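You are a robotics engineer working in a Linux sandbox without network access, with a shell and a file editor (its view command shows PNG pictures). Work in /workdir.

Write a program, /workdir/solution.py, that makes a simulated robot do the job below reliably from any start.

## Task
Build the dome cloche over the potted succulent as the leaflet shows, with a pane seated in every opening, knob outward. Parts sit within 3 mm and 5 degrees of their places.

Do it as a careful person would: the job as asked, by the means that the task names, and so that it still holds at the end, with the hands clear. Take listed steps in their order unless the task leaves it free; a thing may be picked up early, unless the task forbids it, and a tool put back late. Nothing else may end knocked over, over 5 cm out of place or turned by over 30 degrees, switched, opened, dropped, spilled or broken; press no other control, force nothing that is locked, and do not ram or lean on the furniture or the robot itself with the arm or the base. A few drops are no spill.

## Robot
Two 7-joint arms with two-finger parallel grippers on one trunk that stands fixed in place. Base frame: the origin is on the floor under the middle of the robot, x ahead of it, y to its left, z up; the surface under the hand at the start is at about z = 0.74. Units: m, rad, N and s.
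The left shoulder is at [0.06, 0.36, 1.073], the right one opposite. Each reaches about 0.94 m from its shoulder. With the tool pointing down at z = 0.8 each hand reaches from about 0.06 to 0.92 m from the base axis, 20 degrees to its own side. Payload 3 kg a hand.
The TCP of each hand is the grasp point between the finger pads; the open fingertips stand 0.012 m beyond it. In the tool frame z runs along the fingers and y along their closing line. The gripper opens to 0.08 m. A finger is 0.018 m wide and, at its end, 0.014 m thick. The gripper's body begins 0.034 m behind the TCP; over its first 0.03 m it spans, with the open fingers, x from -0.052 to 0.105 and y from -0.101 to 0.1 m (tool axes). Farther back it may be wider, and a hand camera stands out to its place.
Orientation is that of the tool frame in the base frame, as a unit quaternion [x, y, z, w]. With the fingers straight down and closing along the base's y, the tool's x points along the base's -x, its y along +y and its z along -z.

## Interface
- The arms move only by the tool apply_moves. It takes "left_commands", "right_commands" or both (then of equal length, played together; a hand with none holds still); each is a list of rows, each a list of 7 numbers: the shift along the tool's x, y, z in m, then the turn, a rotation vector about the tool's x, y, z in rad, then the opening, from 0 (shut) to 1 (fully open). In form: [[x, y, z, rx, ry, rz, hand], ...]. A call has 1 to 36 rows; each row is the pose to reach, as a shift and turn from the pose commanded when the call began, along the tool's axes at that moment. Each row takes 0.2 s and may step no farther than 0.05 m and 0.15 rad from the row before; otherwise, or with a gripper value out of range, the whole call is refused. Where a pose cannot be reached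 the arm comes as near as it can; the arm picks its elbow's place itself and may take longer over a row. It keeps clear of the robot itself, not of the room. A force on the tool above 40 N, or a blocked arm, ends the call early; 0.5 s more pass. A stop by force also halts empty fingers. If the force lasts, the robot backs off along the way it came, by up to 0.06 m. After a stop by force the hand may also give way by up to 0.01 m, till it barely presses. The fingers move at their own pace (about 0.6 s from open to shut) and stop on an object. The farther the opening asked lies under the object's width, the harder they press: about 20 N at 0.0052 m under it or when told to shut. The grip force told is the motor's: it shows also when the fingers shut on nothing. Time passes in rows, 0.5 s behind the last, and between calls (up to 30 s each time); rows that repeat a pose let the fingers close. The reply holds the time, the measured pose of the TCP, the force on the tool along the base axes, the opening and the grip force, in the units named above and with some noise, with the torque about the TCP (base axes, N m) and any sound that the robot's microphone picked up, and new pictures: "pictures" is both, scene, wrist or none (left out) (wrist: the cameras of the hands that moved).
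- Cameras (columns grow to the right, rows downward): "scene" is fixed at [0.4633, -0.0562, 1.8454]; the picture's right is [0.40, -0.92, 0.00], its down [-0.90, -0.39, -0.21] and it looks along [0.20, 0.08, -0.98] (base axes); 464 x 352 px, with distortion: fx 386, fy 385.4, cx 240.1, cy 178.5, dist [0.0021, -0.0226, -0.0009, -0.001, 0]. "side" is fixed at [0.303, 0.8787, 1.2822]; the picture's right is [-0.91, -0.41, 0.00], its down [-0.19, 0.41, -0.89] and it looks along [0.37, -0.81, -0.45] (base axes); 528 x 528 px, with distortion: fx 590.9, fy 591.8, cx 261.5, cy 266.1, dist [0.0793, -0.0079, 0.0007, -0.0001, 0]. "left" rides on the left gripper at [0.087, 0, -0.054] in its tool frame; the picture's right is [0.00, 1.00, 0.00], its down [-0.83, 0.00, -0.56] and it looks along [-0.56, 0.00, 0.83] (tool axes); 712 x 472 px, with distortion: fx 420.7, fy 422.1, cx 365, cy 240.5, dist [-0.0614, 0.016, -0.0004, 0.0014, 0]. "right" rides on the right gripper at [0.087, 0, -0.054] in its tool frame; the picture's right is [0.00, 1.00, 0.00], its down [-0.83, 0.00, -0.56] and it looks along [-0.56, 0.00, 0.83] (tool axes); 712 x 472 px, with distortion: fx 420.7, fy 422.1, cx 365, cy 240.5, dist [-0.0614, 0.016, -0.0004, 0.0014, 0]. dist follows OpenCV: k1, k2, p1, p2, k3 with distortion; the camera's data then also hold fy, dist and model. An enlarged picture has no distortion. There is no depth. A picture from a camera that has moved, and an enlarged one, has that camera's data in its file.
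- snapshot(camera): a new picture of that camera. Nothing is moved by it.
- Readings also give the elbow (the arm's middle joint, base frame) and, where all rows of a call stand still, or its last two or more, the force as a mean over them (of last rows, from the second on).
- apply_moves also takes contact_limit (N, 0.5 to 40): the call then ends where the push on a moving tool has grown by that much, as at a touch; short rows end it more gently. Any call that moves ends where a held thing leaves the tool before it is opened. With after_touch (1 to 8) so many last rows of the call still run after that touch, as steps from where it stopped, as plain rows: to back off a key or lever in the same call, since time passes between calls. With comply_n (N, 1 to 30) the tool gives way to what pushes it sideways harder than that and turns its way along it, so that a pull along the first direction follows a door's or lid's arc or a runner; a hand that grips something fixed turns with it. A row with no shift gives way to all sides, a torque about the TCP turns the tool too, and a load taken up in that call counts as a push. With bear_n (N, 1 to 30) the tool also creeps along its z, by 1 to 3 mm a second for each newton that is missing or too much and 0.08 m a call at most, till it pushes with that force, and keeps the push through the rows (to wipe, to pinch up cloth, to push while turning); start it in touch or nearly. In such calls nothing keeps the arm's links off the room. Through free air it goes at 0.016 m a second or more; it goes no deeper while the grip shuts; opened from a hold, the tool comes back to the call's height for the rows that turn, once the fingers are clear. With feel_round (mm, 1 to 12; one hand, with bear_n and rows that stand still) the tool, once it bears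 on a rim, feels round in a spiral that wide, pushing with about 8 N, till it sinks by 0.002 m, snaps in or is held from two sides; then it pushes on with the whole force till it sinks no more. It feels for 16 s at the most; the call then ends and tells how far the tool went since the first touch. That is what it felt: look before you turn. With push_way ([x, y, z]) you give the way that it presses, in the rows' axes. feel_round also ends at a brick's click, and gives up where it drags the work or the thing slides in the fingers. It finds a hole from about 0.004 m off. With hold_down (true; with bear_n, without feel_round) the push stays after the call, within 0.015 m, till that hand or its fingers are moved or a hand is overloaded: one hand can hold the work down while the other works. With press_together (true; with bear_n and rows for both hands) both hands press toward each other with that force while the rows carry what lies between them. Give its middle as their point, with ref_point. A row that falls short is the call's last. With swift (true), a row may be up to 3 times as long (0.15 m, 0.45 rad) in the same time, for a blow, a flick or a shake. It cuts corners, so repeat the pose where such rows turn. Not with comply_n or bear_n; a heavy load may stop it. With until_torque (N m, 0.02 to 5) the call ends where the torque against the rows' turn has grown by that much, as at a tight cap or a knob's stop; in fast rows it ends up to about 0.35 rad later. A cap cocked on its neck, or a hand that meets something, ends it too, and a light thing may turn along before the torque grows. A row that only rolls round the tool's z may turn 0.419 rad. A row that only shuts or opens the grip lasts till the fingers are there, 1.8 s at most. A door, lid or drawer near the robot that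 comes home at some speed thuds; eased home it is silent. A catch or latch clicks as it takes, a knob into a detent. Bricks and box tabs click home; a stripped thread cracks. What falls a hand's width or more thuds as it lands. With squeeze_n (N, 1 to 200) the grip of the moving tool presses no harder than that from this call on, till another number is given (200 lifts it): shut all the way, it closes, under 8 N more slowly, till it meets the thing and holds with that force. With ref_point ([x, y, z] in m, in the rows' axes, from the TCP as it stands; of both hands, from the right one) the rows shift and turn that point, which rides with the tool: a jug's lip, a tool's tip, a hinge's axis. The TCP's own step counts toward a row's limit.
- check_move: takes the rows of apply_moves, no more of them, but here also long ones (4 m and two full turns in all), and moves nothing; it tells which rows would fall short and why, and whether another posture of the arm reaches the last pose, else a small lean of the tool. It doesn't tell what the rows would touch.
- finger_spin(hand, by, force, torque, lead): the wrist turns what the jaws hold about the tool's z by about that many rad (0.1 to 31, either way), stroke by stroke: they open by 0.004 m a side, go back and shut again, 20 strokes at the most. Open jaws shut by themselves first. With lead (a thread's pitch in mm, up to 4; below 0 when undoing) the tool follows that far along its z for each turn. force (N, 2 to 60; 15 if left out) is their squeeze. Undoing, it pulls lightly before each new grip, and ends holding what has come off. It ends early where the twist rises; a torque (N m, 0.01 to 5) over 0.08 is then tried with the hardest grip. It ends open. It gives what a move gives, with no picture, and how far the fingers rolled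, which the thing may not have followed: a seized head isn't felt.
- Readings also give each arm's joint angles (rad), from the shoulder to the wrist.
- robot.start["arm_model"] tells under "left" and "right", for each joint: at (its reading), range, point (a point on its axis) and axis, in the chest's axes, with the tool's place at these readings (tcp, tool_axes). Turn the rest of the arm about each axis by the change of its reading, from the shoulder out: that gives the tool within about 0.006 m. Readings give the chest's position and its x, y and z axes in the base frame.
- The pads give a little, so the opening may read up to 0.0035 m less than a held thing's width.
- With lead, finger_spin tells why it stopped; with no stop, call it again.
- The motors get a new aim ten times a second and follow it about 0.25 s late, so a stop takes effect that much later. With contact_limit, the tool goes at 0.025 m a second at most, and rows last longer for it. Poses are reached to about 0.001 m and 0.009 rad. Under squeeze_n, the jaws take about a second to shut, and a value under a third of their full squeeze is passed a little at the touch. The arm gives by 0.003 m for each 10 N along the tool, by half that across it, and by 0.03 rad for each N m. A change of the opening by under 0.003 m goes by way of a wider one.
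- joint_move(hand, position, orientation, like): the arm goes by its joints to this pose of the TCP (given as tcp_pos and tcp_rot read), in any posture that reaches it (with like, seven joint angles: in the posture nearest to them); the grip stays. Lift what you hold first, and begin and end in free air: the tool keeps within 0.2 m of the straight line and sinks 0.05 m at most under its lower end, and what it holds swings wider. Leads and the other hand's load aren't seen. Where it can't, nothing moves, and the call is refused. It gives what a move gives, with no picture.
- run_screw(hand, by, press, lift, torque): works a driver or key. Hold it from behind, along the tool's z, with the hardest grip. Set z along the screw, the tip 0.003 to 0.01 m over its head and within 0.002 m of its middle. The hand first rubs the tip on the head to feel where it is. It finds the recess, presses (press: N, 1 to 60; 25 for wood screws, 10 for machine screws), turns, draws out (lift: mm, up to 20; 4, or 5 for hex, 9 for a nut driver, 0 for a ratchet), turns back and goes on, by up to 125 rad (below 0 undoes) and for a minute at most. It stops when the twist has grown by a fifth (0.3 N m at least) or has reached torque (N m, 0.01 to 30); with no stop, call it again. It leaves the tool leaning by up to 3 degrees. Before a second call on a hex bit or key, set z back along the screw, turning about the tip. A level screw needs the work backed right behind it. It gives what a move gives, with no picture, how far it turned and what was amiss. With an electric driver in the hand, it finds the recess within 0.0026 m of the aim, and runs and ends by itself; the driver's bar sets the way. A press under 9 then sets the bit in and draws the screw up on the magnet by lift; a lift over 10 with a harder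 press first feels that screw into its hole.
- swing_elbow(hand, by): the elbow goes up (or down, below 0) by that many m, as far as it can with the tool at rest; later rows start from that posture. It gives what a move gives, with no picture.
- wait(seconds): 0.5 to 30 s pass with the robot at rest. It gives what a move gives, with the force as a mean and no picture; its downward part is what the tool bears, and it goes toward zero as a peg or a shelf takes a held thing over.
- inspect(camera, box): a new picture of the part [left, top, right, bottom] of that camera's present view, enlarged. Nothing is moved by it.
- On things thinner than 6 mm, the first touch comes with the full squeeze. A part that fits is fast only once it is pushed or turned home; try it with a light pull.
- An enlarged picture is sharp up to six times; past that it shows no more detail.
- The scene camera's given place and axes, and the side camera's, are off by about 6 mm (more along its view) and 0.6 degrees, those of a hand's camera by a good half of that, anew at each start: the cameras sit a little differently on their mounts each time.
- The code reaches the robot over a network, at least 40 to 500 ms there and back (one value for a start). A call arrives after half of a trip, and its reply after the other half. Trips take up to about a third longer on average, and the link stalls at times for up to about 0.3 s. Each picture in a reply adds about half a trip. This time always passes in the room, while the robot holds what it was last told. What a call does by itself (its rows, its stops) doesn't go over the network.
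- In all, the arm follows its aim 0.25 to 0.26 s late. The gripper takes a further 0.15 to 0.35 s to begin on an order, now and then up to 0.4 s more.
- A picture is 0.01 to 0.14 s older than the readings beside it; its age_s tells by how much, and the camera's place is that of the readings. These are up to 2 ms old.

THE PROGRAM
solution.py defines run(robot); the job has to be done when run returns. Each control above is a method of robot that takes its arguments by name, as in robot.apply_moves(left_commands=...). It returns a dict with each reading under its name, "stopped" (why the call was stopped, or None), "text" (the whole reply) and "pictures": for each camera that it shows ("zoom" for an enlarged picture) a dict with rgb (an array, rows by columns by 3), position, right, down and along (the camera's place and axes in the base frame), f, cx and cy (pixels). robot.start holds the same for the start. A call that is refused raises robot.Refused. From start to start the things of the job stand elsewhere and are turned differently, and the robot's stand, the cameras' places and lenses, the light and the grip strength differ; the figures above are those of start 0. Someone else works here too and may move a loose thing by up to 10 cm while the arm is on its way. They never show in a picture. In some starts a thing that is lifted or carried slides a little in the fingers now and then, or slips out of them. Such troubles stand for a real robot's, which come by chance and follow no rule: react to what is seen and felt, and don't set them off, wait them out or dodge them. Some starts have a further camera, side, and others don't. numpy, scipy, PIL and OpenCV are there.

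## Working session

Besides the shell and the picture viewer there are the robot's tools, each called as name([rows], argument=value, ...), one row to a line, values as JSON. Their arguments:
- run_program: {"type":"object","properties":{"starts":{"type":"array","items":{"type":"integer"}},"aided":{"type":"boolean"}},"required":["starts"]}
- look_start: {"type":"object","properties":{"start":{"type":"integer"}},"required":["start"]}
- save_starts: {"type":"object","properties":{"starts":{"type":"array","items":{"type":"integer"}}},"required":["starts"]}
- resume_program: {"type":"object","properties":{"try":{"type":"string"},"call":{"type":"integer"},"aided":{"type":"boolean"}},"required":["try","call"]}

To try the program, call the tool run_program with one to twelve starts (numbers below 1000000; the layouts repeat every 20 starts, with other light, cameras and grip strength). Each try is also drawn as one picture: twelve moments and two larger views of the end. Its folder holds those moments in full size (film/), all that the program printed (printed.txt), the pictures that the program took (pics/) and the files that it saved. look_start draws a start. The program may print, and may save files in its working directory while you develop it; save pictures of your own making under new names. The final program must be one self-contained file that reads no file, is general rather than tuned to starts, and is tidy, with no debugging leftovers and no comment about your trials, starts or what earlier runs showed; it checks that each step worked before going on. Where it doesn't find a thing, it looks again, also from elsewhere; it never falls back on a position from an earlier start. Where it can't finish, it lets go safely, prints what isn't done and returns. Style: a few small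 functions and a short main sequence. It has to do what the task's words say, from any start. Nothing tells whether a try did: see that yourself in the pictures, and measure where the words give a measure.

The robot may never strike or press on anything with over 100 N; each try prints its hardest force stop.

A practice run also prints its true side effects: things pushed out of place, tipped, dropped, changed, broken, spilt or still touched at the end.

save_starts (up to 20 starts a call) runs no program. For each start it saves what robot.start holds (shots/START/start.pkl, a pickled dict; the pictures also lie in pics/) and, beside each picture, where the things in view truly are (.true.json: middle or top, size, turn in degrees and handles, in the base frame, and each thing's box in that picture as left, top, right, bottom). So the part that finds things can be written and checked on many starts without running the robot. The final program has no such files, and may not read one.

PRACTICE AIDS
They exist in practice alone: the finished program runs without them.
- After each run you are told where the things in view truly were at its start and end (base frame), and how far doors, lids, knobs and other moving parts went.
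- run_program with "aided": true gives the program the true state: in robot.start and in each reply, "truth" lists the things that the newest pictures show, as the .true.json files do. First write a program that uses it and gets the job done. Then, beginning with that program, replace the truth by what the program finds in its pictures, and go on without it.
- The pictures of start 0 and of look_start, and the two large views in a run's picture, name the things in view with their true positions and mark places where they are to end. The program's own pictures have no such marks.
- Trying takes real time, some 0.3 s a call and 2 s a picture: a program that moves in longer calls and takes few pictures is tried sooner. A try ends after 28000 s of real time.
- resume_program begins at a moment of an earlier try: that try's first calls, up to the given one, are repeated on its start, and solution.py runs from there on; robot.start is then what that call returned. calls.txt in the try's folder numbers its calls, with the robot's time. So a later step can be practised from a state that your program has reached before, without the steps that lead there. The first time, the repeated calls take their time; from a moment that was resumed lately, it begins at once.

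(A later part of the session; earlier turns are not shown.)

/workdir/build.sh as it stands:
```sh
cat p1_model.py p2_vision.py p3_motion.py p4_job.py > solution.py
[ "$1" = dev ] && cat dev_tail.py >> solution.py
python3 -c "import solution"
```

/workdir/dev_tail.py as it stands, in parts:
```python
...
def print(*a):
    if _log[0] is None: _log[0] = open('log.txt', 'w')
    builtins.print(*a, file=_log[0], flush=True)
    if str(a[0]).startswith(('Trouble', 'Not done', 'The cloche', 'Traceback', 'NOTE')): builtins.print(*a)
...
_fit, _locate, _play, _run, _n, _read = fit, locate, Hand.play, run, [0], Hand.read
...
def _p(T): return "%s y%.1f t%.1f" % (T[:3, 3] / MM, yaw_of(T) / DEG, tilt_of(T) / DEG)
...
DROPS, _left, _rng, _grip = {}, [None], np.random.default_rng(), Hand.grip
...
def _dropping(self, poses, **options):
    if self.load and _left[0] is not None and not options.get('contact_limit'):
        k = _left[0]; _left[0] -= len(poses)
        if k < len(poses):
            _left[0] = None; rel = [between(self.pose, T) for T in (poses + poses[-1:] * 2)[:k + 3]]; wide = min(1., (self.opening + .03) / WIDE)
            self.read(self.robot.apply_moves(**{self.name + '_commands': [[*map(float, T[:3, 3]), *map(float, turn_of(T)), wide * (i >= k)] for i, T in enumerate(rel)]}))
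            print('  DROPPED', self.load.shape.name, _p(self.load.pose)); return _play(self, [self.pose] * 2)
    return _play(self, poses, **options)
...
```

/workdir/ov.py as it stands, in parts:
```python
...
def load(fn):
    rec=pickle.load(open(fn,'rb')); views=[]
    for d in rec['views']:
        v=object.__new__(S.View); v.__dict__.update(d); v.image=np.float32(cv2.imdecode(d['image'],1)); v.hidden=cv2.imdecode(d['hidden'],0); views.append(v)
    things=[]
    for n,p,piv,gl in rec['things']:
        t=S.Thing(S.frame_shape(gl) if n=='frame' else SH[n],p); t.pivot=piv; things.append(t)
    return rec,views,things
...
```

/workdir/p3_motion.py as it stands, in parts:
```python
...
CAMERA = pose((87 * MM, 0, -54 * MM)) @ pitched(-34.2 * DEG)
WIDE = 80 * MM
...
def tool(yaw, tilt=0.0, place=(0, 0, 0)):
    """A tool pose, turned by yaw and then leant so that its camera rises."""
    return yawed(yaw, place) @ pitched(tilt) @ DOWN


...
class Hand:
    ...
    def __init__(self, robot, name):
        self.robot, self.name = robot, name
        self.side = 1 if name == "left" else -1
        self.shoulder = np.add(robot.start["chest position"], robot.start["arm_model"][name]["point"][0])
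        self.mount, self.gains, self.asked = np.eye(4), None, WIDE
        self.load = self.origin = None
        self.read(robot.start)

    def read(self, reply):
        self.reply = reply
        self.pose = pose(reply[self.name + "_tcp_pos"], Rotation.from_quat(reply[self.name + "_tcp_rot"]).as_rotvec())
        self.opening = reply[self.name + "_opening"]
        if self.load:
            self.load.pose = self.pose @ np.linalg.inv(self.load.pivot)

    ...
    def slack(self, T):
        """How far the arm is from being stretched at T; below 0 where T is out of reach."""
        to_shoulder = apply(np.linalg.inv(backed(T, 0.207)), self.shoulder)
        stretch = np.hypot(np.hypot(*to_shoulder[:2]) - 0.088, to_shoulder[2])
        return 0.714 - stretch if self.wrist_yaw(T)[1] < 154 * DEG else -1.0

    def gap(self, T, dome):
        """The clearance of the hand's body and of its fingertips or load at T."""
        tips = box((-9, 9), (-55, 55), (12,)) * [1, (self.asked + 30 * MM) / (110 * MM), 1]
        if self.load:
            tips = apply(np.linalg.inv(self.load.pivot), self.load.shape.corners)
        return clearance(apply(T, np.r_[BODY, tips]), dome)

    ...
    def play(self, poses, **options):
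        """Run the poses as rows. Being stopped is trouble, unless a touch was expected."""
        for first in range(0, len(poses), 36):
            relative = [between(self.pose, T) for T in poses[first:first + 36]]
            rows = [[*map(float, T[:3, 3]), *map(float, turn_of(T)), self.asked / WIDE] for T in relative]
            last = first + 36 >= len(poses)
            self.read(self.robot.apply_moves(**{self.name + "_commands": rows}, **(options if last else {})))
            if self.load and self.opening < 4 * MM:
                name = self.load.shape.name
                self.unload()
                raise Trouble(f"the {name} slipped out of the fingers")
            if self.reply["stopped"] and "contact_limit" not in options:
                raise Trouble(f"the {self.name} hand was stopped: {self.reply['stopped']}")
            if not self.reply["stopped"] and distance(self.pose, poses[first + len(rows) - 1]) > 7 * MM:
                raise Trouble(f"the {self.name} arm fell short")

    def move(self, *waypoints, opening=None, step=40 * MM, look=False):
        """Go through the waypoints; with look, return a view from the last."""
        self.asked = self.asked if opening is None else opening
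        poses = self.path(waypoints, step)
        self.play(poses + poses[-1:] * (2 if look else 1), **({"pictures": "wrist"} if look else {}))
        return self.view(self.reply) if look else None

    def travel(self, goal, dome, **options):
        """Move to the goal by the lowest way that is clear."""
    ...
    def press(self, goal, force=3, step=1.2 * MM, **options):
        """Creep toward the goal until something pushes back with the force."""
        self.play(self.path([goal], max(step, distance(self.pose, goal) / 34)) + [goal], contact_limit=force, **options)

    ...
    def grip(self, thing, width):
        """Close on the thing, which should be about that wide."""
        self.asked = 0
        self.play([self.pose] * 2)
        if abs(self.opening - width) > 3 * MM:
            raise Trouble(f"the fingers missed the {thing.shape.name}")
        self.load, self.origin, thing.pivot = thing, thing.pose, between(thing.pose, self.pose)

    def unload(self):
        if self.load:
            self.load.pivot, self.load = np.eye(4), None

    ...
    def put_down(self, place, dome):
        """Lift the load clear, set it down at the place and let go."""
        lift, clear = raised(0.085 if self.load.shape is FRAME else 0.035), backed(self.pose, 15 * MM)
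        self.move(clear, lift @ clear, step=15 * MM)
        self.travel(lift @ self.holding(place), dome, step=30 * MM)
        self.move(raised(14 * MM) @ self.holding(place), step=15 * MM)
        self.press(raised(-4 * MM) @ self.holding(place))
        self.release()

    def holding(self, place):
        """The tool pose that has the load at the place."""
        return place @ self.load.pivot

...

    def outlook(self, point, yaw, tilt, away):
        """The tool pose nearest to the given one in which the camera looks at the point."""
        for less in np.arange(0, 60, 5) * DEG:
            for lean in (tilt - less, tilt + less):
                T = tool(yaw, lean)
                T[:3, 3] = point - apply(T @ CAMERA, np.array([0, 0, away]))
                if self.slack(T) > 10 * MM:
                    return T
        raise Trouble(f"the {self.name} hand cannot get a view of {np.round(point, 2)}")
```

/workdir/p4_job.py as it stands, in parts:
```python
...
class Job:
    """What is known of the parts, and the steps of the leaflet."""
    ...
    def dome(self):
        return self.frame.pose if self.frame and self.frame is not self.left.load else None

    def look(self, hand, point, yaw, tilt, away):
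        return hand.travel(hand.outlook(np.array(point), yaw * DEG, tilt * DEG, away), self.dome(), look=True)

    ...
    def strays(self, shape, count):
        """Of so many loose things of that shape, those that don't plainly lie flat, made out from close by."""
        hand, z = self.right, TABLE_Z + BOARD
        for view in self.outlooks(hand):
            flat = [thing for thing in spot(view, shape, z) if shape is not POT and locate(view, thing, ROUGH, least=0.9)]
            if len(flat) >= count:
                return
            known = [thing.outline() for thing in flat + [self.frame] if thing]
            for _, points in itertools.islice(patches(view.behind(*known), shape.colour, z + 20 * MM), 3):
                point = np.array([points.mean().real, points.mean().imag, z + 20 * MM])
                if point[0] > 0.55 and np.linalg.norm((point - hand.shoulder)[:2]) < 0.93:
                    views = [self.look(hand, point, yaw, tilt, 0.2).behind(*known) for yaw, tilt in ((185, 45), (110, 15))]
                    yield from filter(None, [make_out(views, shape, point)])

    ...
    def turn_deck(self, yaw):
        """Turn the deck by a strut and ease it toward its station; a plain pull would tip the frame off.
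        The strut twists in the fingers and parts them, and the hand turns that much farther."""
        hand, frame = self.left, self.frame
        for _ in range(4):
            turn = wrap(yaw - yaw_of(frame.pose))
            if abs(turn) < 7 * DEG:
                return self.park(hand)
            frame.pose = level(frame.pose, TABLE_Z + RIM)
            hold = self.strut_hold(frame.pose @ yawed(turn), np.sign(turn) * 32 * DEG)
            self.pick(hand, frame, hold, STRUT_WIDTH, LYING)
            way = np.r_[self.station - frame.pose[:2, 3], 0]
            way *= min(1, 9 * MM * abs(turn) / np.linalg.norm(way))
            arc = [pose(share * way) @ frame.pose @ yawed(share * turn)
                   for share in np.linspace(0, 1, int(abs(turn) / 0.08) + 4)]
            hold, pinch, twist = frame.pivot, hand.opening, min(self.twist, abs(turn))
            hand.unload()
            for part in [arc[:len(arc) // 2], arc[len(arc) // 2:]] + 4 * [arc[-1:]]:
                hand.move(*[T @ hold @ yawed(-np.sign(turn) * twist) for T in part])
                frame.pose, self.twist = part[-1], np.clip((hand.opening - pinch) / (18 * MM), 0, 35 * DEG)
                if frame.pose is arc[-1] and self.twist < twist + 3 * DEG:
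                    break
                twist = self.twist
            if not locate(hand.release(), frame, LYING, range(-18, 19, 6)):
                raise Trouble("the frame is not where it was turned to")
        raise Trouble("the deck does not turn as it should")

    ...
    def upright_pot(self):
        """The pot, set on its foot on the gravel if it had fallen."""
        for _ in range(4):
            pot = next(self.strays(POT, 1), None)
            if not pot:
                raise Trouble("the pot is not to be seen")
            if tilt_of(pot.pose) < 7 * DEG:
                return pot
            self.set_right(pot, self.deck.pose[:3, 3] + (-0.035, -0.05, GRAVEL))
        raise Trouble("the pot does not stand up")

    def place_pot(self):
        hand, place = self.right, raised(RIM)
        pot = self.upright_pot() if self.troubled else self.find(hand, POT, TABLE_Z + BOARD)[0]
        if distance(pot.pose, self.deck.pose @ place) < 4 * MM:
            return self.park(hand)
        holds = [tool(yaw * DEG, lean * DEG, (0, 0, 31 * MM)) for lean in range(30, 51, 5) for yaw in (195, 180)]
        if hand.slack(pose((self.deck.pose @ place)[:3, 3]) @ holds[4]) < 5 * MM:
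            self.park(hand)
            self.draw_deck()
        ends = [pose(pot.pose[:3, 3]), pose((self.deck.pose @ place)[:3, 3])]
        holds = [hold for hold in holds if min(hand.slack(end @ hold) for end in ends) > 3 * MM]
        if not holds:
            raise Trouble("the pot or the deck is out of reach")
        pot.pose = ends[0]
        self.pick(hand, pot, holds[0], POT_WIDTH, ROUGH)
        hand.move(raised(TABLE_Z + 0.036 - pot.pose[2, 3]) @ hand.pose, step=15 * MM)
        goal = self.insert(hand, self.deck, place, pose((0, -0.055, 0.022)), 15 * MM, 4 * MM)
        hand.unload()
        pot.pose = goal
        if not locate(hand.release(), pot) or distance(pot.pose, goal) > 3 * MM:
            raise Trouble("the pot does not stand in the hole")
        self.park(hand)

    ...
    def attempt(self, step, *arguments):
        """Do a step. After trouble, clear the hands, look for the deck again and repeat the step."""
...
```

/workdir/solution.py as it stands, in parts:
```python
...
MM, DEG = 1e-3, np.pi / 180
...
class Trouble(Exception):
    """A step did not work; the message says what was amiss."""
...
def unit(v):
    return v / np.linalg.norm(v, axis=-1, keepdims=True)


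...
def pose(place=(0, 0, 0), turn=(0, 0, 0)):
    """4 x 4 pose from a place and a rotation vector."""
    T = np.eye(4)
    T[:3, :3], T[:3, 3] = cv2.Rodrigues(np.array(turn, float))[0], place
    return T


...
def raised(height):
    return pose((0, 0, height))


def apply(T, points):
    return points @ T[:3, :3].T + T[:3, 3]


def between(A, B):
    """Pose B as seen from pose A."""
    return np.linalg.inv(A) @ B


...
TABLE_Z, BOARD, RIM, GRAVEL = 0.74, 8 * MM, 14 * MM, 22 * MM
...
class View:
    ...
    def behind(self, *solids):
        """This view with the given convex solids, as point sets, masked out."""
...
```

View /workdir/v/a.png

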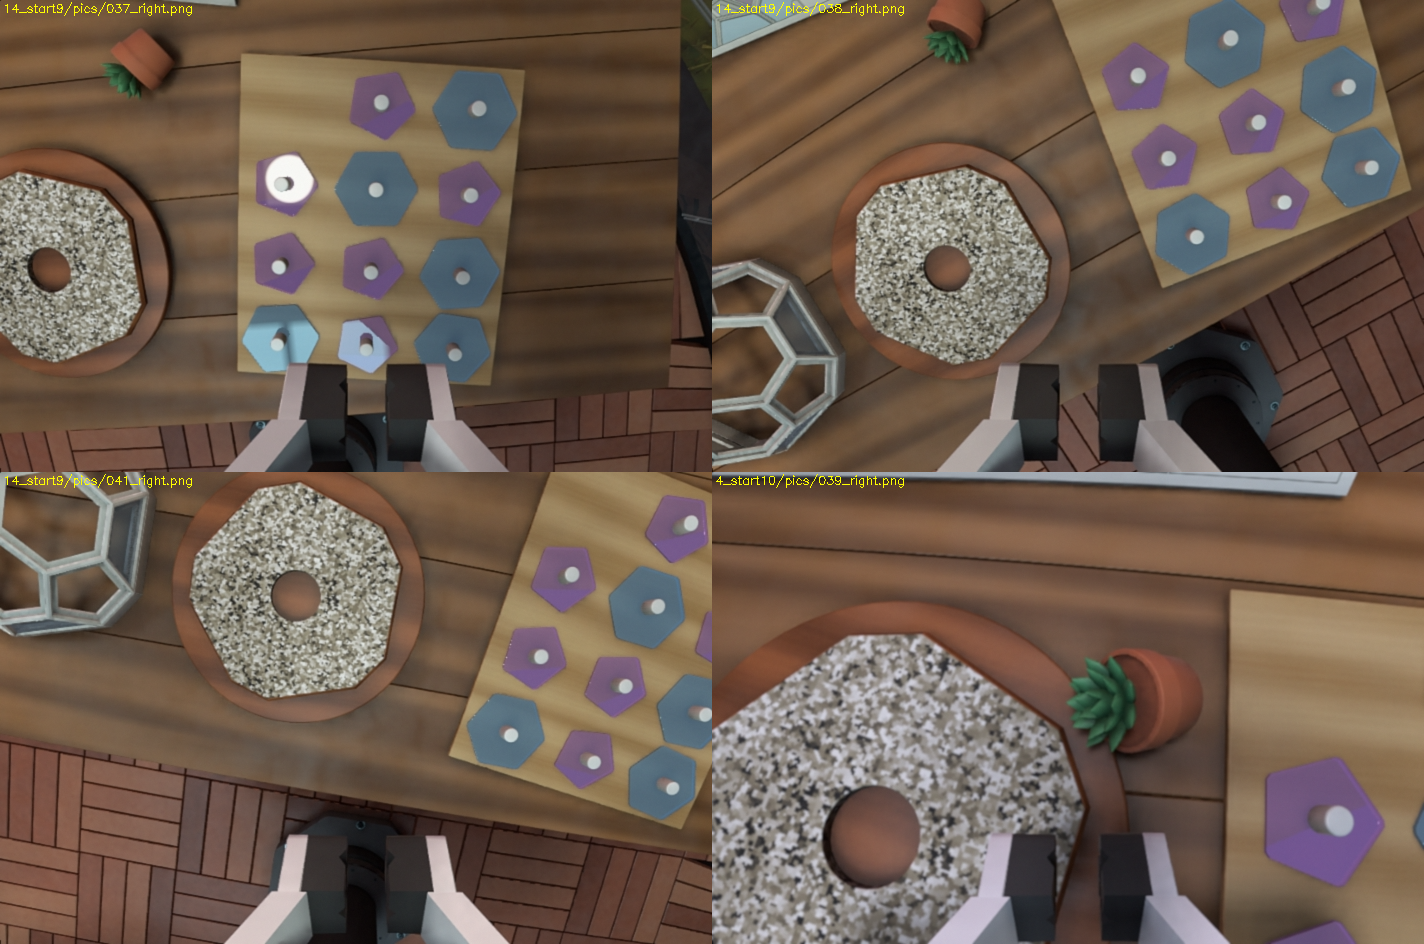

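```bash
cd /workdir && python3 - <<'EOF'
import re
p=open('p3_motion.py').read()
p=p.replace("""        self.load = self.origin = None
        self.read(robot.start)""","""        self.load = self.origin = self.pinch = None
        self.read(robot.start)""")
p=p.replace("if self.load and self.opening < 4 * MM:","if self.load and self.opening < self.pinch - 4 * MM:")
p=p.replace("""        self.load, self.origin, thing.pivot = thing, thing.pose, between(thing.pose, self.pose)
""","""        self.load, self.origin, self.pinch = thing, thing.pose, self.opening
        thing.pivot = between(thing.pose, self.pose)
""")
p=p.replace("""        self.move(raised(14 * MM) @ self.holding(place), step=15 * MM)
        self.press(raised(-4 * MM) @ self.holding(place))""","""        self.press(raised(-4 * MM) @ self.holding(place))""")
p=p.replace('''    def outlook(self, point, yaw, tilt, away):
        """The tool pose nearest to the given one in which the camera looks at the point."""
        for less in np.arange(0, 60, 5) * DEG:
            for lean in (tilt - less, tilt + less):
                T = tool(yaw, lean)
                T[:3, 3] = point - apply(T @ CAMERA, np.array([0, 0, away]))
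                if self.slack(T) > 10 * MM:
                    return T
''','''    def outlook(self, point, yaw, tilt, away, dome):
        """The clear tool pose nearest to the given one in which the camera looks at the point."""
        for farther, change, sign in itertools.product((1, 1.5), np.arange(0, 60, 5) * DEG, (-1, 1)):
            T = tool(yaw, tilt + sign * change)
            T[:3, 3] = point - apply(T @ CAMERA, np.array([0, 0, farther * away]))
            if self.slack(T) > 10 * MM and self.gap(T, dome) > 8 * MM:
                return T
''')
open('p3_motion.py','w').write(p)
p=open('p4_job.py').read()
p=p.replace("""        return hand.travel(hand.outlook(np.array(point), yaw * DEG, tilt * DEG, away), self.dome(), look=True)""",
"""        goal = hand.outlook(np.array(point), yaw * DEG, tilt * DEG, away, self.dome())
        return hand.travel(goal, self.dome(), look=True)""")
p=p.replace("""views = [self.look(hand, point, yaw, tilt, 0.2).behind(*known) for yaw, tilt in ((185, 45), (110, 15))]""",
"""views = [self.look(hand, point, 190, tilt, 0.2).behind(*known) for tilt in (25, 60)]""")
p=p.replace("hold, pinch, twist = frame.pivot, hand.opening, min(self.twist, abs(turn))","hold, twist = frame.pivot, min(self.twist, abs(turn))")
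p=p.replace("np.clip((hand.opening - pinch) / (18 * MM)","np.clip((hand.opening - hand.pinch) / (18 * MM)")
p=p.replace("""        hand.move(raised(TABLE_Z + 0.036 - pot.pose[2, 3]) @ hand.pose, step=15 * MM)
""","""        way = (ends[1] - ends[0])[:3, 3] * [1, 1, 0]
        low = raised(max(TABLE_Z + BOARD - pot.pose[2, 3], 0) + 6 * MM) @ hand.pose
        beside = pose(max(np.linalg.norm(way) - 0.15, 0) * unit(way)) @ low
        hand.move(low, beside, step=10 * MM)
        hand.move(raised(TABLE_Z + 0.034 - pot.pose[2, 3]) @ hand.pose, step=10 * MM)
""")
p=p.replace('raise Trouble("the pot is not to be seen")','raise Trouble("the pot is not to be seen within reach")')
open('p4_job.py','w').write(p)
p=open('dev_tail.py').read()
p=p.replace("""print('  DROPPED', self.load.shape.name, _p(self.load.pose)); return _play(self, [self.pose] * 2)""",
"""print('  DROPPED', self.load.shape.name, _p(self.load.pose)); name = self.load.shape.name; self.unload(); self.asked = wide * WIDE; raise Trouble(f'(simulated) the {name} slipped out')""")
p=p.replace("(poses + poses[-1:] * 2)[:k + 3]]","(poses + poses[-1:] * 2)[:k + 2]]")
open('dev_tail.py','w').write(p)
EOF
cat > t_potdrop.py <<'EOF'

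DROPS.update(pot=[1, 1, (6, 21)])
def run(robot):
    job = Job(robot)
    try:
        job.attempt(job.survey); job.attempt(job.place_pot); print('NOTE pot in')
        DROPS.update(pot=[0, 1, (6, 21)], fra=[1, 1, (6, 20)]); job.attempt(job.place_frame); print('NOTE frame on')
    except Trouble as t: print('Not done', t)
    except Exception: print(traceback.format_exc())
EOF
sh build.sh dev && cat t_potdrop.py >> solution.py
```

```text
(no output)
```

run_program(starts=[0,1,3,4,8,9,10,11], aided=true)

```text
start 0: the program ran to its end; ended at 207 s after 65 calls; force stops 0; side effects: none; picture: runs/015_start0/film.png
truly, at the start (base frame, m): cloche deck middle [0.763, 0.124, 0.751], turned -101.0 degrees; dome frame middle [0.74, 0.389, 0.792], turned -91.0 degrees; potted succulent middle [0.886, -0.114, 0.776], turned 85.0 degrees; five-sided pane middle [0.721, -0.192, 0.757], turned 85.0 degrees; six-sided pane middle [0.65, -0.094, 0.757], turned 122.0 degrees; six-sided pane middle [0.635, -0.272, 0.757], turned 109.0 degrees; six-sided pane middle [0.8, -0.196, 0.757], turned 118.0 degrees; six-sided pane middle [0.871, -0.292, 0.757], turned 115.0 degrees; six-sided pane middle [0.714, -0.278, 0.757], turned 122.0 degrees; five-sided pane middle [0.642, -0.186, 0.757], turned 79.0 degrees; five-sided pane middle [0.729, -0.104, 0.757], turned 88.0 degrees; five-sided pane middle [0.807, -0.11, 0.757], turned 85.0 degrees; five-sided pane middle [0.793, -0.288, 0.757], turned 92.0 degrees; five-sided pane middle [0.878, -0.206, 0.757], turned 79.0 degrees; dome pane board middle [0.761, -0.193, 0.744], turned -95.0 degrees; cloche leaflet middle [1.064, 0.054, 0.873], turned -91.0 degrees
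truly, at the end (base frame, m): cloche deck middle [0.763, 0.124, 0.751], turned -101.0 degrees; dome frame middle [0.74, 0.389, 0.792], turned -91.0 degrees; potted succulent middle [0.916, -0.034, 0.769], turned -156.0 degrees; five-sided pane middle [0.721, -0.192, 0.757], turned 85.0 degrees; six-sided pane middle [0.65, -0.094, 0.757], turned 122.0 degrees; six-sided pane middle [0.635, -0.272, 0.757], turned 109.0 degrees; six-sided pane middle [0.8, -0.196, 0.757], turned 118.0 degrees; six-sided pane middle [0.871, -0.292, 0.757], turned 115.0 degrees; six-sided pane middle [0.714, -0.278, 0.757], turned 122.0 degrees; five-sided pane middle [0.642, -0.186, 0.757], turned 79.0 degrees; five-sided pane middle [0.729, -0.104, 0.757], turned 88.0 degrees; five-sided pane middle [0.807, -0.11, 0.757], turned 85.0 degrees; five-sided pane middle [0.793, -0.288, 0.757], turned 92.0 degrees; five-sided pane middle [0.878, -0.206, 0.757], turned 79.0 degrees; dome pane board middle [0.761, -0.193, 0.744], turned -95.0 degrees; cloche leaflet middle [1.064, 0.054, 0.873], turned -91.0 degrees
Trouble: (simulated) the pot slipped out
Trouble: the pot lies out of reach
Trouble: the pot or the deck is out of reach
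Trouble: the pot or the deck is out of reach
Trouble: the pot or the deck is out of reach
Trouble: the pot or the deck is out of reach
Not done place pot

start 1: the program ran to its end; ended at 219 s after 78 calls; force stops 0; side effects: none; picture: runs/015_start1/film.png
truly, at the start (base frame, m): cloche deck middle [0.794, 0.11, 0.751], turned -88.0 degrees; dome frame middle [0.716, 0.401, 0.792], turned -89.0 degrees; potted succulent middle [0.871, -0.101, 0.776], turned 89.0 degrees; five-sided pane middle [0.711, -0.19, 0.757], turned 89.0 degrees; six-sided pane middle [0.634, -0.097, 0.757], turned 126.0 degrees; six-sided pane middle [0.631, -0.275, 0.757], turned 113.0 degrees; six-sided pane middle [0.791, -0.188, 0.757], turned 122.0 degrees; six-sided pane middle [0.868, -0.279, 0.757], turned 119.0 degrees; six-sided pane middle [0.71, -0.276, 0.757], turned 126.0 degrees; five-sided pane middle [0.632, -0.189, 0.757], turned 83.0 degrees; five-sided pane middle [0.713, -0.101, 0.757], turned 92.0 degrees; five-sided pane middle [0.792, -0.102, 0.757], turned 89.0 degrees; five-sided pane middle [0.79, -0.28, 0.757], turned 96.0 degrees; five-sided pane middle [0.869, -0.192, 0.757], turned 83.0 degrees; dome pane board middle [0.751, -0.188, 0.744], turned -91.0 degrees
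truly, at the end (base frame, m): cloche deck middle [0.794, 0.11, 0.751], turned -88.0 degrees; dome frame middle [0.794, 0.113, 0.806], turned -88.0 degrees; potted succulent middle [0.794, 0.11, 0.782], turned 99.0 degrees; five-sided pane middle [0.711, -0.19, 0.757], turned 89.0 degrees; six-sided pane middle [0.634, -0.097, 0.757], turned 126.0 degrees; six-sided pane middle [0.631, -0.275, 0.757], turned 113.0 degrees; six-sided pane middle [0.791, -0.188, 0.757], turned 122.0 degrees; six-sided pane middle [0.868, -0.279, 0.757], turned 119.0 degrees; six-sided pane middle [0.71, -0.276, 0.757], turned 126.0 degrees; five-sided pane middle [0.632, -0.189, 0.757], turned 83.0 degrees; five-sided pane middle [0.713, -0.101, 0.757], turned 92.0 degrees; five-sided pane middle [0.792, -0.102, 0.757], turned 89.0 degrees; five-sided pane middle [0.79, -0.28, 0.757], turned 96.0 degrees; five-sided pane middle [0.869, -0.192, 0.757], turned 83.0 degrees; dome pane board middle [0.751, -0.188, 0.744], turned -91.0 degrees; cloche leaflet middle [1.098, 0.106, 0.873], turned -96.0 degrees
Trouble: (simulated) the pot slipped out
NOTE pot in
Trouble: (simulated) the frame slipped out
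NOTE frame on

start 3: the program ran to its end; ended at 279 s after 103 calls; force stops 0; side effects: none; picture: runs/015_start3/film.png
truly, at the start (base frame, m): cloche deck middle [0.796, 0.109, 0.751], turned -96.0 degrees; dome frame middle [0.747, 0.402, 0.792], turned -90.0 degrees; potted succulent middle [0.874, -0.106, 0.776], turned 90.0 degrees; five-sided pane middle [0.716, -0.197, 0.757], turned 90.0 degrees; six-sided pane middle [0.637, -0.106, 0.757], turned 127.0 degrees; six-sided pane middle [0.637, -0.284, 0.757], turned 114.0 degrees; six-sided pane middle [0.795, -0.195, 0.757], turned 123.0 degrees; six-sided pane middle [0.874, -0.284, 0.757], turned 120.0 degrees; six-sided pane middle [0.716, -0.284, 0.757], turned 127.0 degrees; five-sided pane middle [0.636, -0.197, 0.757], turned 84.0 degrees; five-sided pane middle [0.716, -0.108, 0.757], turned 93.0 degrees; five-sided pane middle [0.795, -0.108, 0.757], turned 90.0 degrees; five-sided pane middle [0.795, -0.286, 0.757], turned 97.0 degrees; five-sided pane middle [0.873, -0.197, 0.757], turned 84.0 degrees; dome pane board middle [0.755, -0.195, 0.744], turned -90.0 degrees
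truly, at the end (base frame, m): cloche deck middle [0.792, 0.108, 0.751], turned -96.0 degrees; dome frame middle [0.793, 0.112, 0.806], turned -96.0 degrees; potted succulent middle [0.792, 0.108, 0.782], turned 72.0 degrees; five-sided pane middle [0.716, -0.197, 0.757], turned 90.0 degrees; six-sided pane middle [0.637, -0.106, 0.757], turned 127.0 degrees; six-sided pane middle [0.637, -0.284, 0.757], turned 114.0 degrees; six-sided pane middle [0.795, -0.195, 0.757], turned 123.0 degrees; six-sided pane middle [0.874, -0.284, 0.757], turned 120.0 degrees; six-sided pane middle [0.716, -0.284, 0.757], turned 127.0 degrees; five-sided pane middle [0.636, -0.197, 0.757], turned 84.0 degrees; five-sided pane middle [0.716, -0.108, 0.757], turned 93.0 degrees; five-sided pane middle [0.795, -0.108, 0.757], turned 90.0 degrees; five-sided pane middle [0.795, -0.286, 0.757], turned 97.0 degrees; five-sided pane middle [0.873, -0.197, 0.757], turned 84.0 degrees; dome pane board middle [0.755, -0.195, 0.744], turned -90.0 degrees; cloche leaflet middle [1.096, 0.111, 0.873], turned -85.0 degrees
Trouble: (simulated) the pot slipped out
NOTE pot in
Trouble: (simulated) the frame slipped out
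NOTE frame on

start 4: the program ran to its end; ended at 221 s after 80 calls; force stops 0; side effects: none; picture: runs/015_start4/film.png
truly, at the start (base frame, m): cloche deck middle [0.803, 0.111, 0.751], turned -96.0 degrees; dome frame middle [0.749, 0.384, 0.792], turned -97.0 degrees; potted succulent middle [0.881, -0.107, 0.776], turned 90.0 degrees; five-sided pane middle [0.723, -0.198, 0.757], turned 90.0 degrees; six-sided pane middle [0.644, -0.105, 0.757], turned 127.0 degrees; six-sided pane middle [0.643, -0.283, 0.757], turned 114.0 degrees; six-sided pane middle [0.802, -0.195, 0.757], turned 123.0 degrees; six-sided pane middle [0.88, -0.285, 0.757], turned 120.0 degrees; six-sided pane middle [0.722, -0.284, 0.757], turned 127.0 degrees; five-sided pane middle [0.644, -0.197, 0.757], turned 84.0 degrees; five-sided pane middle [0.723, -0.109, 0.757], turned 93.0 degrees; five-sided pane middle [0.802, -0.109, 0.757], turned 90.0 degrees; five-sided pane middle [0.802, -0.287, 0.757], turned 97.0 degrees; five-sided pane middle [0.881, -0.199, 0.757], turned 84.0 degrees; dome pane board middle [0.762, -0.195, 0.744], turned -90.0 degrees
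truly, at the end (base frame, m): cloche deck middle [0.803, 0.111, 0.751], turned -96.0 degrees; dome frame middle [0.804, 0.115, 0.806], turned -96.0 degrees; potted succulent middle [0.803, 0.111, 0.782], turned 84.0 degrees; five-sided pane middle [0.723, -0.198, 0.757], turned 90.0 degrees; six-sided pane middle [0.644, -0.105, 0.757], turned 127.0 degrees; six-sided pane middle [0.643, -0.283, 0.757], turned 114.0 degrees; six-sided pane middle [0.802, -0.195, 0.757], turned 123.0 degrees; six-sided pane middle [0.88, -0.285, 0.757], turned 120.0 degrees; six-sided pane middle [0.722, -0.284, 0.757], turned 127.0 degrees; five-sided pane middle [0.644, -0.197, 0.757], turned 84.0 degrees; five-sided pane middle [0.723, -0.109, 0.757], turned 93.0 degrees; five-sided pane middle [0.802, -0.109, 0.757], turned 90.0 degrees; five-sided pane middle [0.802, -0.287, 0.757], turned 97.0 degrees; five-sided pane middle [0.881, -0.199, 0.757], turned 84.0 degrees; dome pane board middle [0.762, -0.195, 0.744], turned -90.0 degrees; cloche leaflet middle [1.067, 0.119, 0.873], turned -89.0 degrees
Trouble: (simulated) the pot slipped out
NOTE pot in
Trouble: (simulated) the frame slipped out
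NOTE frame on

start 8: the program ran to its end; ended at 292 s after 104 calls; force stops 0; side effects: none; picture: runs/015_start8/film.png
truly, at the start (base frame, m): cloche deck middle [0.778, 0.097, 0.751], turned -95.0 degrees; dome frame middle [0.761, 0.387, 0.792], turned -71.0 degrees; potted succulent middle [0.874, -0.106, 0.776], turned 90.0 degrees; five-sided pane middle [0.716, -0.197, 0.757], turned 90.0 degrees; six-sided pane middle [0.637, -0.106, 0.757], turned 127.0 degrees; six-sided pane middle [0.637, -0.284, 0.757], turned 114.0 degrees; six-sided pane middle [0.795, -0.195, 0.757], turned 123.0 degrees; six-sided pane middle [0.874, -0.284, 0.757], turned 120.0 degrees; six-sided pane middle [0.716, -0.284, 0.757], turned 127.0 degrees; five-sided pane middle [0.636, -0.197, 0.757], turned 84.0 degrees; five-sided pane middle [0.716, -0.108, 0.757], turned 93.0 degrees; five-sided pane middle [0.795, -0.108, 0.757], turned 90.0 degrees; five-sided pane middle [0.795, -0.286, 0.757], turned 97.0 degrees; five-sided pane middle [0.873, -0.197, 0.757], turned 84.0 degrees; dome pane board middle [0.755, -0.195, 0.744], turned -90.0 degrees
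truly, at the end (base frame, m): cloche deck middle [0.778, 0.097, 0.751], turned -95.0 degrees; dome frame middle [0.778, 0.101, 0.806], turned -95.0 degrees; potted succulent middle [0.778, 0.097, 0.782], turned 52.0 degrees; five-sided pane middle [0.716, -0.197, 0.757], turned 90.0 degrees; six-sided pane middle [0.637, -0.106, 0.757], turned 127.0 degrees; six-sided pane middle [0.637, -0.284, 0.757], turned 114.0 degrees; six-sided pane middle [0.795, -0.195, 0.757], turned 123.0 degrees; six-sided pane middle [0.874, -0.284, 0.757], turned 120.0 degrees; six-sided pane middle [0.716, -0.284, 0.757], turned 127.0 degrees; five-sided pane middle [0.636, -0.197, 0.757], turned 84.0 degrees; five-sided pane middle [0.716, -0.108, 0.757], turned 93.0 degrees; five-sided pane middle [0.795, -0.108, 0.757], turned 90.0 degrees; five-sided pane middle [0.795, -0.286, 0.757], turned 97.0 degrees; five-sided pane middle [0.873, -0.197, 0.757], turned 84.0 degrees; dome pane board middle [0.755, -0.195, 0.744], turned -90.0 degrees; cloche leaflet middle [1.075, 0.119, 0.873], turned -91.0 degrees
Trouble: (simulated) the pot slipped out
NOTE pot in
Trouble: (simulated) the frame slipped out
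NOTE frame on

start 9: the program ran to its end; ended at 205 s after 78 calls; force stops 0; side effects: cloche deck is still touched; picture: runs/015_start9/film.png
truly, at the start (base frame, m): cloche deck middle [0.741, 0.142, 0.751], turned -90.0 degrees; dome frame middle [0.769, 0.4, 0.792], turned -92.0 degrees; potted succulent middle [0.883, -0.116, 0.776], turned 82.0 degrees; five-sided pane middle [0.714, -0.185, 0.757], turned 82.0 degrees; six-sided pane middle [0.649, -0.083, 0.757], turned 119.0 degrees; six-sided pane middle [0.624, -0.259, 0.757], turned 106.0 degrees; six-sided pane middle [0.793, -0.193, 0.757], turned 115.0 degrees; six-sided pane middle [0.859, -0.292, 0.757], turned 112.0 degrees; six-sided pane middle [0.702, -0.27, 0.757], turned 119.0 degrees; five-sided pane middle [0.636, -0.174, 0.757], turned 76.0 degrees; five-sided pane middle [0.727, -0.097, 0.757], turned 85.0 degrees; five-sided pane middle [0.805, -0.107, 0.757], turned 82.0 degrees; five-sided pane middle [0.78, -0.284, 0.757], turned 89.0 degrees; five-sided pane middle [0.87, -0.207, 0.757], turned 76.0 degrees; dome pane board middle [0.754, -0.188, 0.744], turned -98.0 degrees
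truly, at the end (base frame, m): cloche deck middle [0.741, 0.142, 0.751], turned -90.0 degrees; dome frame middle [0.769, 0.4, 0.792], turned -92.0 degrees; potted succulent middle [0.815, 0.012, 0.769], turned 82.0 degrees; five-sided pane middle [0.714, -0.185, 0.757], turned 82.0 degrees; six-sided pane middle [0.649, -0.083, 0.757], turned 119.0 degrees; six-sided pane middle [0.624, -0.259, 0.757], turned 106.0 degrees; six-sided pane middle [0.793, -0.193, 0.757], turned 115.0 degrees; six-sided pane middle [0.859, -0.292, 0.757], turned 112.0 degrees; six-sided pane middle [0.702, -0.27, 0.757], turned 119.0 degrees; five-sided pane middle [0.636, -0.174, 0.757], turned 76.0 degrees; five-sided pane middle [0.727, -0.097, 0.757], turned 85.0 degrees; five-sided pane middle [0.805, -0.107, 0.757], turned 82.0 degrees; five-sided pane middle [0.78, -0.284, 0.757], turned 89.0 degrees; five-sided pane middle [0.87, -0.207, 0.757], turned 76.0 degrees; dome pane board middle [0.754, -0.188, 0.744], turned -98.0 degrees; cloche leaflet middle [1.107, 0.113, 0.873], turned -101.0 degrees
Trouble: (simulated) the pot slipped out
Trouble: the fingers met something on the way to the pot
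Trouble: the fingers met something on the way to the pot
Trouble: the fingers met something on the way to the pot
Trouble: the fingers met something on the way to the pot
Trouble: the fingers met something on the way to the pot
Not done place pot

start 10: the program ran to its end; ended at 248 s after 90 calls; force stops 0; side effects: none; picture: runs/015_start10/film.png
truly, at the start (base frame, m): cloche deck middle [0.769, 0.108, 0.751], turned -102.0 degrees; dome frame middle [0.771, 0.387, 0.792], turned -95.0 degrees; potted succulent middle [0.874, -0.106, 0.776], turned 90.0 degrees; five-sided pane middle [0.716, -0.197, 0.757], turned 90.0 degrees; six-sided pane middle [0.637, -0.106, 0.757], turned 127.0 degrees; six-sided pane middle [0.637, -0.284, 0.757], turned 114.0 degrees; six-sided pane middle [0.795, -0.195, 0.757], turned 123.0 degrees; six-sided pane middle [0.874, -0.284, 0.757], turned 120.0 degrees; six-sided pane middle [0.716, -0.284, 0.757], turned 127.0 degrees; five-sided pane middle [0.636, -0.197, 0.757], turned 84.0 degrees; five-sided pane middle [0.716, -0.108, 0.757], turned 93.0 degrees; five-sided pane middle [0.795, -0.108, 0.757], turned 90.0 degrees; five-sided pane middle [0.795, -0.286, 0.757], turned 97.0 degrees; five-sided pane middle [0.873, -0.197, 0.757], turned 84.0 degrees; dome pane board middle [0.755, -0.195, 0.744], turned -90.0 degrees
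truly, at the end (base frame, m): cloche deck middle [0.769, 0.108, 0.751], turned -102.0 degrees; dome frame middle [0.769, 0.112, 0.806], turned -102.0 degrees; potted succulent middle [0.769, 0.108, 0.782], turned 68.0 degrees; five-sided pane middle [0.716, -0.197, 0.757], turned 90.0 degrees; six-sided pane middle [0.637, -0.106, 0.757], turned 127.0 degrees; six-sided pane middle [0.637, -0.284, 0.757], turned 114.0 degrees; six-sided pane middle [0.795, -0.195, 0.757], turned 123.0 degrees; six-sided pane middle [0.874, -0.284, 0.757], turned 120.0 degrees; six-sided pane middle [0.716, -0.284, 0.757], turned 127.0 degrees; five-sided pane middle [0.636, -0.197, 0.757], turned 84.0 degrees; five-sided pane middle [0.716, -0.108, 0.757], turned 93.0 degrees; five-sided pane middle [0.795, -0.108, 0.757], turned 90.0 degrees; five-sided pane middle [0.795, -0.286, 0.757], turned 97.0 degrees; five-sided pane middle [0.873, -0.197, 0.757], turned 84.0 degrees; dome pane board middle [0.755, -0.195, 0.744], turned -90.0 degrees; cloche leaflet middle [1.071, 0.083, 0.873], turned -87.0 degrees
Trouble: (simulated) the pot slipped out
NOTE pot in
Trouble: (simulated) the frame slipped out
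NOTE frame on

start 11: the program ran to its end; ended at 183 s after 69 calls; force stops 0; side effects: none; picture: runs/015_start11/film.png
truly, at the start (base frame, m): cloche deck middle [0.753, 0.116, 0.751], turned -76.0 degrees; dome frame middle [0.731, 0.391, 0.792], turned -87.0 degrees; potted succulent middle [0.874, -0.106, 0.776], turned 90.0 degrees; five-sided pane middle [0.716, -0.197, 0.757], turned 90.0 degrees; six-sided pane middle [0.637, -0.106, 0.757], turned 127.0 degrees; six-sided pane middle [0.637, -0.284, 0.757], turned 114.0 degrees; six-sided pane middle [0.795, -0.195, 0.757], turned 123.0 degrees; six-sided pane middle [0.874, -0.284, 0.757], turned 120.0 degrees; six-sided pane middle [0.716, -0.284, 0.757], turned 127.0 degrees; five-sided pane middle [0.636, -0.197, 0.757], turned 84.0 degrees; five-sided pane middle [0.716, -0.108, 0.757], turned 93.0 degrees; five-sided pane middle [0.795, -0.108, 0.757], turned 90.0 degrees; five-sided pane middle [0.795, -0.286, 0.757], turned 97.0 degrees; five-sided pane middle [0.873, -0.197, 0.757], turned 84.0 degrees; dome pane board middle [0.755, -0.195, 0.744], turned -90.0 degrees; cloche leaflet middle [1.062, 0.064, 0.873], turned -82.0 degrees
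truly, at the end (base frame, m): cloche deck middle [0.753, 0.116, 0.751], turned -76.0 degrees; dome frame middle [0.76, 0.14, 0.812], turned -78.0 degrees; potted succulent middle [0.753, 0.115, 0.782], turned 92.0 degrees; five-sided pane middle [0.716, -0.197, 0.757], turned 90.0 degrees; six-sided pane middle [0.637, -0.106, 0.757], turned 127.0 degrees; six-sided pane middle [0.637, -0.284, 0.757], turned 114.0 degrees; six-sided pane middle [0.795, -0.195, 0.757], turned 123.0 degrees; six-sided pane middle [0.874, -0.284, 0.757], turned 120.0 degrees; six-sided pane middle [0.716, -0.284, 0.757], turned 127.0 degrees; five-sided pane middle [0.636, -0.197, 0.757], turned 84.0 degrees; five-sided pane middle [0.716, -0.108, 0.757], turned 93.0 degrees; five-sided pane middle [0.795, -0.108, 0.757], turned 90.0 degrees; five-sided pane middle [0.795, -0.286, 0.757], turned 97.0 degrees; five-sided pane middle [0.873, -0.197, 0.757], turned 84.0 degrees; dome pane board middle [0.755, -0.195, 0.744], turned -90.0 degrees; cloche leaflet middle [1.062, 0.064, 0.873], turned -82.0 degrees
Trouble: (simulated) the pot slipped out
NOTE pot in
Trouble: (simulated) the frame slipped out
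Trouble: the deck is not where it was
Trouble: the deck is not where it was
Trouble: the deck is not where it was
Trouble: the deck is not where it was
Trouble: the deck is not where it was
Not done place frame
```

```bash
cd /workdir && for s in 0 1 3 4 8 9 10 11; do echo "=== $s"; grep -E "DROPPED|MADE|Trouble|find_fallen" runs/015_start$s/log.txt | grep -v "^t" | cut -c1-200 | head -12; done; grep -A12 -m1 "MADE" runs/015_start9/log.txt | cut -c1-300
```

```text
=== 0
  DROPPED pot [850.4 -44.2 754.1] y-0.0 t0.1
Trouble: (simulated) the pot slipped out
  MADE 15 pot None truth ([0.916, -0.034, 0.769], 0)
  MADE 16 pot s0.94 [920.8 -34.6 740.4] y4.6 t8.9 truth ([0.916, -0.034, 0.769], 0)
Trouble: the pot lies out of reach
  MADE 19 pot s0.90 [919.5 -35.2 740.1] y124.4 t6.7 truth ([0.916, -0.034, 0.769], 0)
Trouble: the pot or the deck is out of reach
  MADE 22 pot s0.89 [919.2 -35.4 740.1] y108.4 t6.1 truth ([0.916, -0.034, 0.769], 0)
Trouble: the pot or the deck is out of reach
  MADE 25 pot s0.90 [919.4 -34.5 739.8] y135.2 t5.9 truth ([0.916, -0.034, 0.769], 0)
Trouble: the pot or the deck is out of reach
  MADE 28 pot s0.90 [919.6 -34.8 740.2] y111.0 t6.4 truth ([0.916, -0.034, 0.769], 0)
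=== 1
  DROPPED pot [798.7  54.6 776.4] y4.9 t0.1
Trouble: (simulated) the pot slipped out
  MADE 13 pot s0.79 [799.1  54.9 762.2] y89.8 t1.5 truth ([0.799, 0.055, 0.79], 0)
  DROPPED frame [751.7 263.7 824. ] y19.5 t0.0
Trouble: (simulated) the frame slipped out
  LOC 22 fram ok s0.72 [744.5 268.4 751.8] y21.8 t6.3 moved [-5.1  6.8  0.5] [ 0.2 -0.   2.3] (find_fallen<start_over)
  LOC 23 fram ok s0.74 [744.5 268.2 751.8] y21.8 t6.6 moved [-0.1 -0.2 -0. ] [-0.3  0.1  0. ] (find_fallen<start_over)
  MADE 27 pot s0.83 [797.2 108.3 754. ] y137.4 t6.5 truth ([0.794, 0.11, 0.782], 0)
=== 3
  DROPPED pot [803.3  40.  776.4] y-2.1 t0.3
Trouble: (simulated) the pot slipped out
  MADE 15 pot s0.76 [814.6  28.  763. ] y-33.2 t2.3 truth ([0.814, 0.027, 0.79], 0)
  DROPPED frame [792.7 128.  822.8] y11.9 t0.2
Trouble: (simulated) the frame slipped out
  LOC 24 fram ok s0.47 [781.6 153.6 758.7] y10.5 t8.6 moved [-5.6 27.3  1.3] [-5.1 -0.7 -1.4] (find_fallen<start_over)
  LOC 25 fram ok s0.62 [782.  153.6 757.9] y11.7 t6.3 moved [ 0.5  0.  -0.9] [ 2.3 -0.2  1.2] (find_fallen<start_over)
  MADE 29 pot s0.78 [803.9 106.9 754.7] y-142.5 t16.1 truth ([0.796, 0.109, 0.782], 0)
  MADE 31 pot s0.89 [751.2  61.5 762.2] y135.1 t1.6 truth ([0.75, 0.061, 0.79], 0)
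=== 4
  DROPPED pot [800.8  55.8 777.7] y-3.2 t0.5
Trouble: (simulated) the pot slipped out
  MADE 15 pot s0.69 [798.6  55.2 761.7] y111.4 t5.0 truth ([0.8, 0.057, 0.79], 0)
  DROPPED frame [768.2 283.8 824.1] y10.8 t0.1
Trouble: (simulated) the frame slipped out
  LOC 24 fram ok s0.55 [760.  306.7 751.3] y9.6 t5.9 moved [-3.8 24.   2.3] [ 0.4 -0.3 -1.3] (find_fallen<start_over)
  LOC 25 fram ok s0.76 [761.1 307.  750.9] y9.5 t6.1 moved [ 1.1  0.1 -0.4] [ 0.1 -1.6 -0.1] (find_fallen<start_over)
  MADE 29 pot s0.72 [800.2 109.6 753.5] y112.5 t6.5 truth ([0.803, 0.111, 0.782], 0)
=== 8
  DROPPED pot [787.2  30.5 775.3] y-1.6 t0.3
Trouble: (simulated) the pot slipped out
  MADE 15 pot s0.85 [800.7  19.5 761.8] y5.3 t1.4 truth ([0.8, 0.019, 0.79], 0)
  DROPPED frame [769.7 281.8 823.5] y28.6 t0.3
Trouble: (simulated) the frame slipped out
  LOC 24 fram ok s0.76 [752.8 320.7 747. ] y36.6 t3.8 moved [ 3.8 42.5 -0.2] [ 2.  -1.4  8. ] (find_fallen<start_over)
  LOC 25 fram ok s0.78 [752.4 320.7 747. ] y36.6 t3.7 moved [-0.2  0.2  0. ] [0.3 0.2 0. ] (find_fallen<start_over)
  MADE 29 pot s0.79 [776.9  94.6 753.9] y-69.1 t7.0 truth ([0.778, 0.097, 0.782], 0)
  MADE 31 pot s0.83 [748.   48.9 762. ] y-91.7 t2.3 truth ([0.747, 0.049, 0.79], 0)
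=== 9
  DROPPED pot [814.5  12.2 773.2] y0.0 t0.1
Trouble: (simulated) the pot slipped out
  MADE 15 pot s0.80 [815.7  11.9 741. ] y-116.7 t1.6 truth ([0.815, 0.012, 0.769], 0)
Trouble: the fingers met something on the way to the pot
  MADE 19 pot s0.80 [816.2  11.5 741.2] y-116.5 t2.4 truth ([0.815, 0.012, 0.769], 0)
Trouble: the fingers met something on the way to the pot
  MADE 23 pot s0.84 [817.8  12.5 741.2] y-37.7 t6.3 truth ([0.815, 0.012, 0.769], 0)
Trouble: the fingers met something on the way to the pot
  MADE 27 pot s0.82 [817.5  11.5 740.8] y110.1 t5.5 truth ([0.815, 0.012, 0.769], 0)
Trouble: the fingers met something on the way to the pot
  MADE 31 pot s0.80 [817.6  11.2 741.4] y159.0 t5.6 truth ([0.815, 0.012, 0.769], 0)
Trouble: the fingers met something on the way to the pot
=== 10
  DROPPED pot [843.1 -44.2 755. ] y-0.1 t0.1
Trouble: (simulated) the pot slipped out
  MADE 14 pot s0.67 [850.6 -51.9 746.2] y49.3 t16.5 truth ([0.851, -0.045, 0.773], 19)
  MADE 16 pot s0.82 [736.4  58.3 761.5] y-19.3 t2.7 truth ([0.735, 0.058, 0.79], 0)
  DROPPED frame [771.3 225.7 822.2] y8.8 t0.3
Trouble: (simulated) the frame slipped out
  LOC 25 fram ok s0.73 [773.1 237.  753.7] y7.8 t7.0 moved [ 3.5 10.7  1.7] [ 0.2  0.3 -0.9] (find_fallen<start_over)
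  LOC 26 fram ok s0.75 [773.2 237.1 753.7] y7.8 t6.9 moved [ 0.2  0.1 -0. ] [ 0.1 -0.2  0. ] (find_fallen<start_over)
  MADE 30 pot s0.75 [768.6 105.8 753.4] y49.6 t5.2 truth ([0.769, 0.108, 0.782], 0)
=== 11
  DROPPED pot [824.7 -15.4 754. ] y-0.1 t0.1
Trouble: (simulated) the pot slipped out
  MADE 15 pot s0.90 [825.2 -15.7 740.3] y126.2 t1.4 truth ([0.824, -0.016, 0.769], 0)
  DROPPED frame [753.7 116.4 823. ] y31.6 t0.3
Trouble: (simulated) the frame slipped out
Trouble: the deck is not where it was
Trouble: the deck is not where it was
Trouble: the deck is not where it was
Trouble: the deck is not where it was
Trouble: the deck is not where it was
  MADE 15 pot s0.80 [815.7  11.9 741. ] y-116.7 t1.6 truth ([0.815, 0.012, 0.769], 0)
t84 r move<travel<pick n7 [779.4   2.4 837.2] y-164.9 t30.3 e[ 0.1 -0.2 -0.2] op80.0/0 F[-0.2 -0.4  0.8] M0.03 q[ 0.2  1.   0.3  1.4 -0.8  0.4 -2.4] 
  LOC 16 pot ok s0.95 [815.1  11.6 740.1] y0.0 t0.0 moved [-0.6 -0.3 -0.9] [ 0. -0.  0.] (pick<place_pot)
t85 r move<pick<place_pot n4 [804.2   7.7 792.4] y-165.0 t30.1 e[0.7 1.  0.7] op80.0/0 F[0.5 1.  0.2] M0.01 q[ 0.2  1.2  0.3  1.2 -0.8  0.4 -2.4] 
t87 r press<pick<place_pot n6 [811.5  11.3 776.8] y-165.0 t30.1 e[-0.2 -0.6 -6.8] op80.0/0 F[-0.1 -0.1  0. ] M0.04 q[ 0.2  1.2  0.3  1.1 -0.8  0.4 -2.5] stopped in row 6 (right hand): TOUCH
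Trouble: the fingers met something on the way to the pot
t88 r release<clear_hands<attempt n2 [811.9  11.7 776.8] y-164.9 t30.1 e[ 0.4 -0.3  0.2] op80.1/0 F[0.2 0.2 0.3] M0.05 q[ 0.2  1.2  0.3  1.1 -0.8  0.4 -2.5] 
t90 r move<release<clear_hands n7 [775.    1.2 841.7] y-165.0 t30.2 e[-0.7  0.2 -0.4] op80.0/0 F[1.1 0.5 0. ] M0.01 q[ 0.2  0.9  0.3  1.4 -0.8  0.4 -2.4] 
t93 r move<travel<park n11 [ 620.9 -237.4  950.5] y150.0 t0.3 e[-0.5 -2.7 -0.5] op80.0/0 F[0.4 0.1 0.1] M0.06 q[-0.2  0.3  0.5  2.1 -0.2  0.8 -2.3] 
t96 l move<travel<look n11 [ 710.   249.  1065.4] y-0.2 t20.0 e[-0.2 -1.   1.3] op80.2/0 F[-0.1  0.5 -0.3] M0.02 q[ 0.1  0.6  0.1  1.1 -0.   1.7  0.2] 
  LOC 17 deck ok s0.99 [741.4 140.9 741.2] y18.2 t0.0 moved [1.6 0.4 1.2] [-0.   0.   0.2] (find<find_deck)
t99 l move<travel<look n8 [731.7 149.8 902.3] y-39.9 t14.9 e[ 1.2  0.6 -0.6] op80.2/0 F[ 0.2 -0.6  0.4] M0.04 q[ 0.2  0.8  0.2  1.2 -0.2  1.4 -0.3] 
  LOC 18 deck ok s1.00 [741.9 140.9 740. ] y18.3 t0.0 moved [ 0.5 -0.1  0. ] [-0.  0.  0.] (find_deck<attempt)
```

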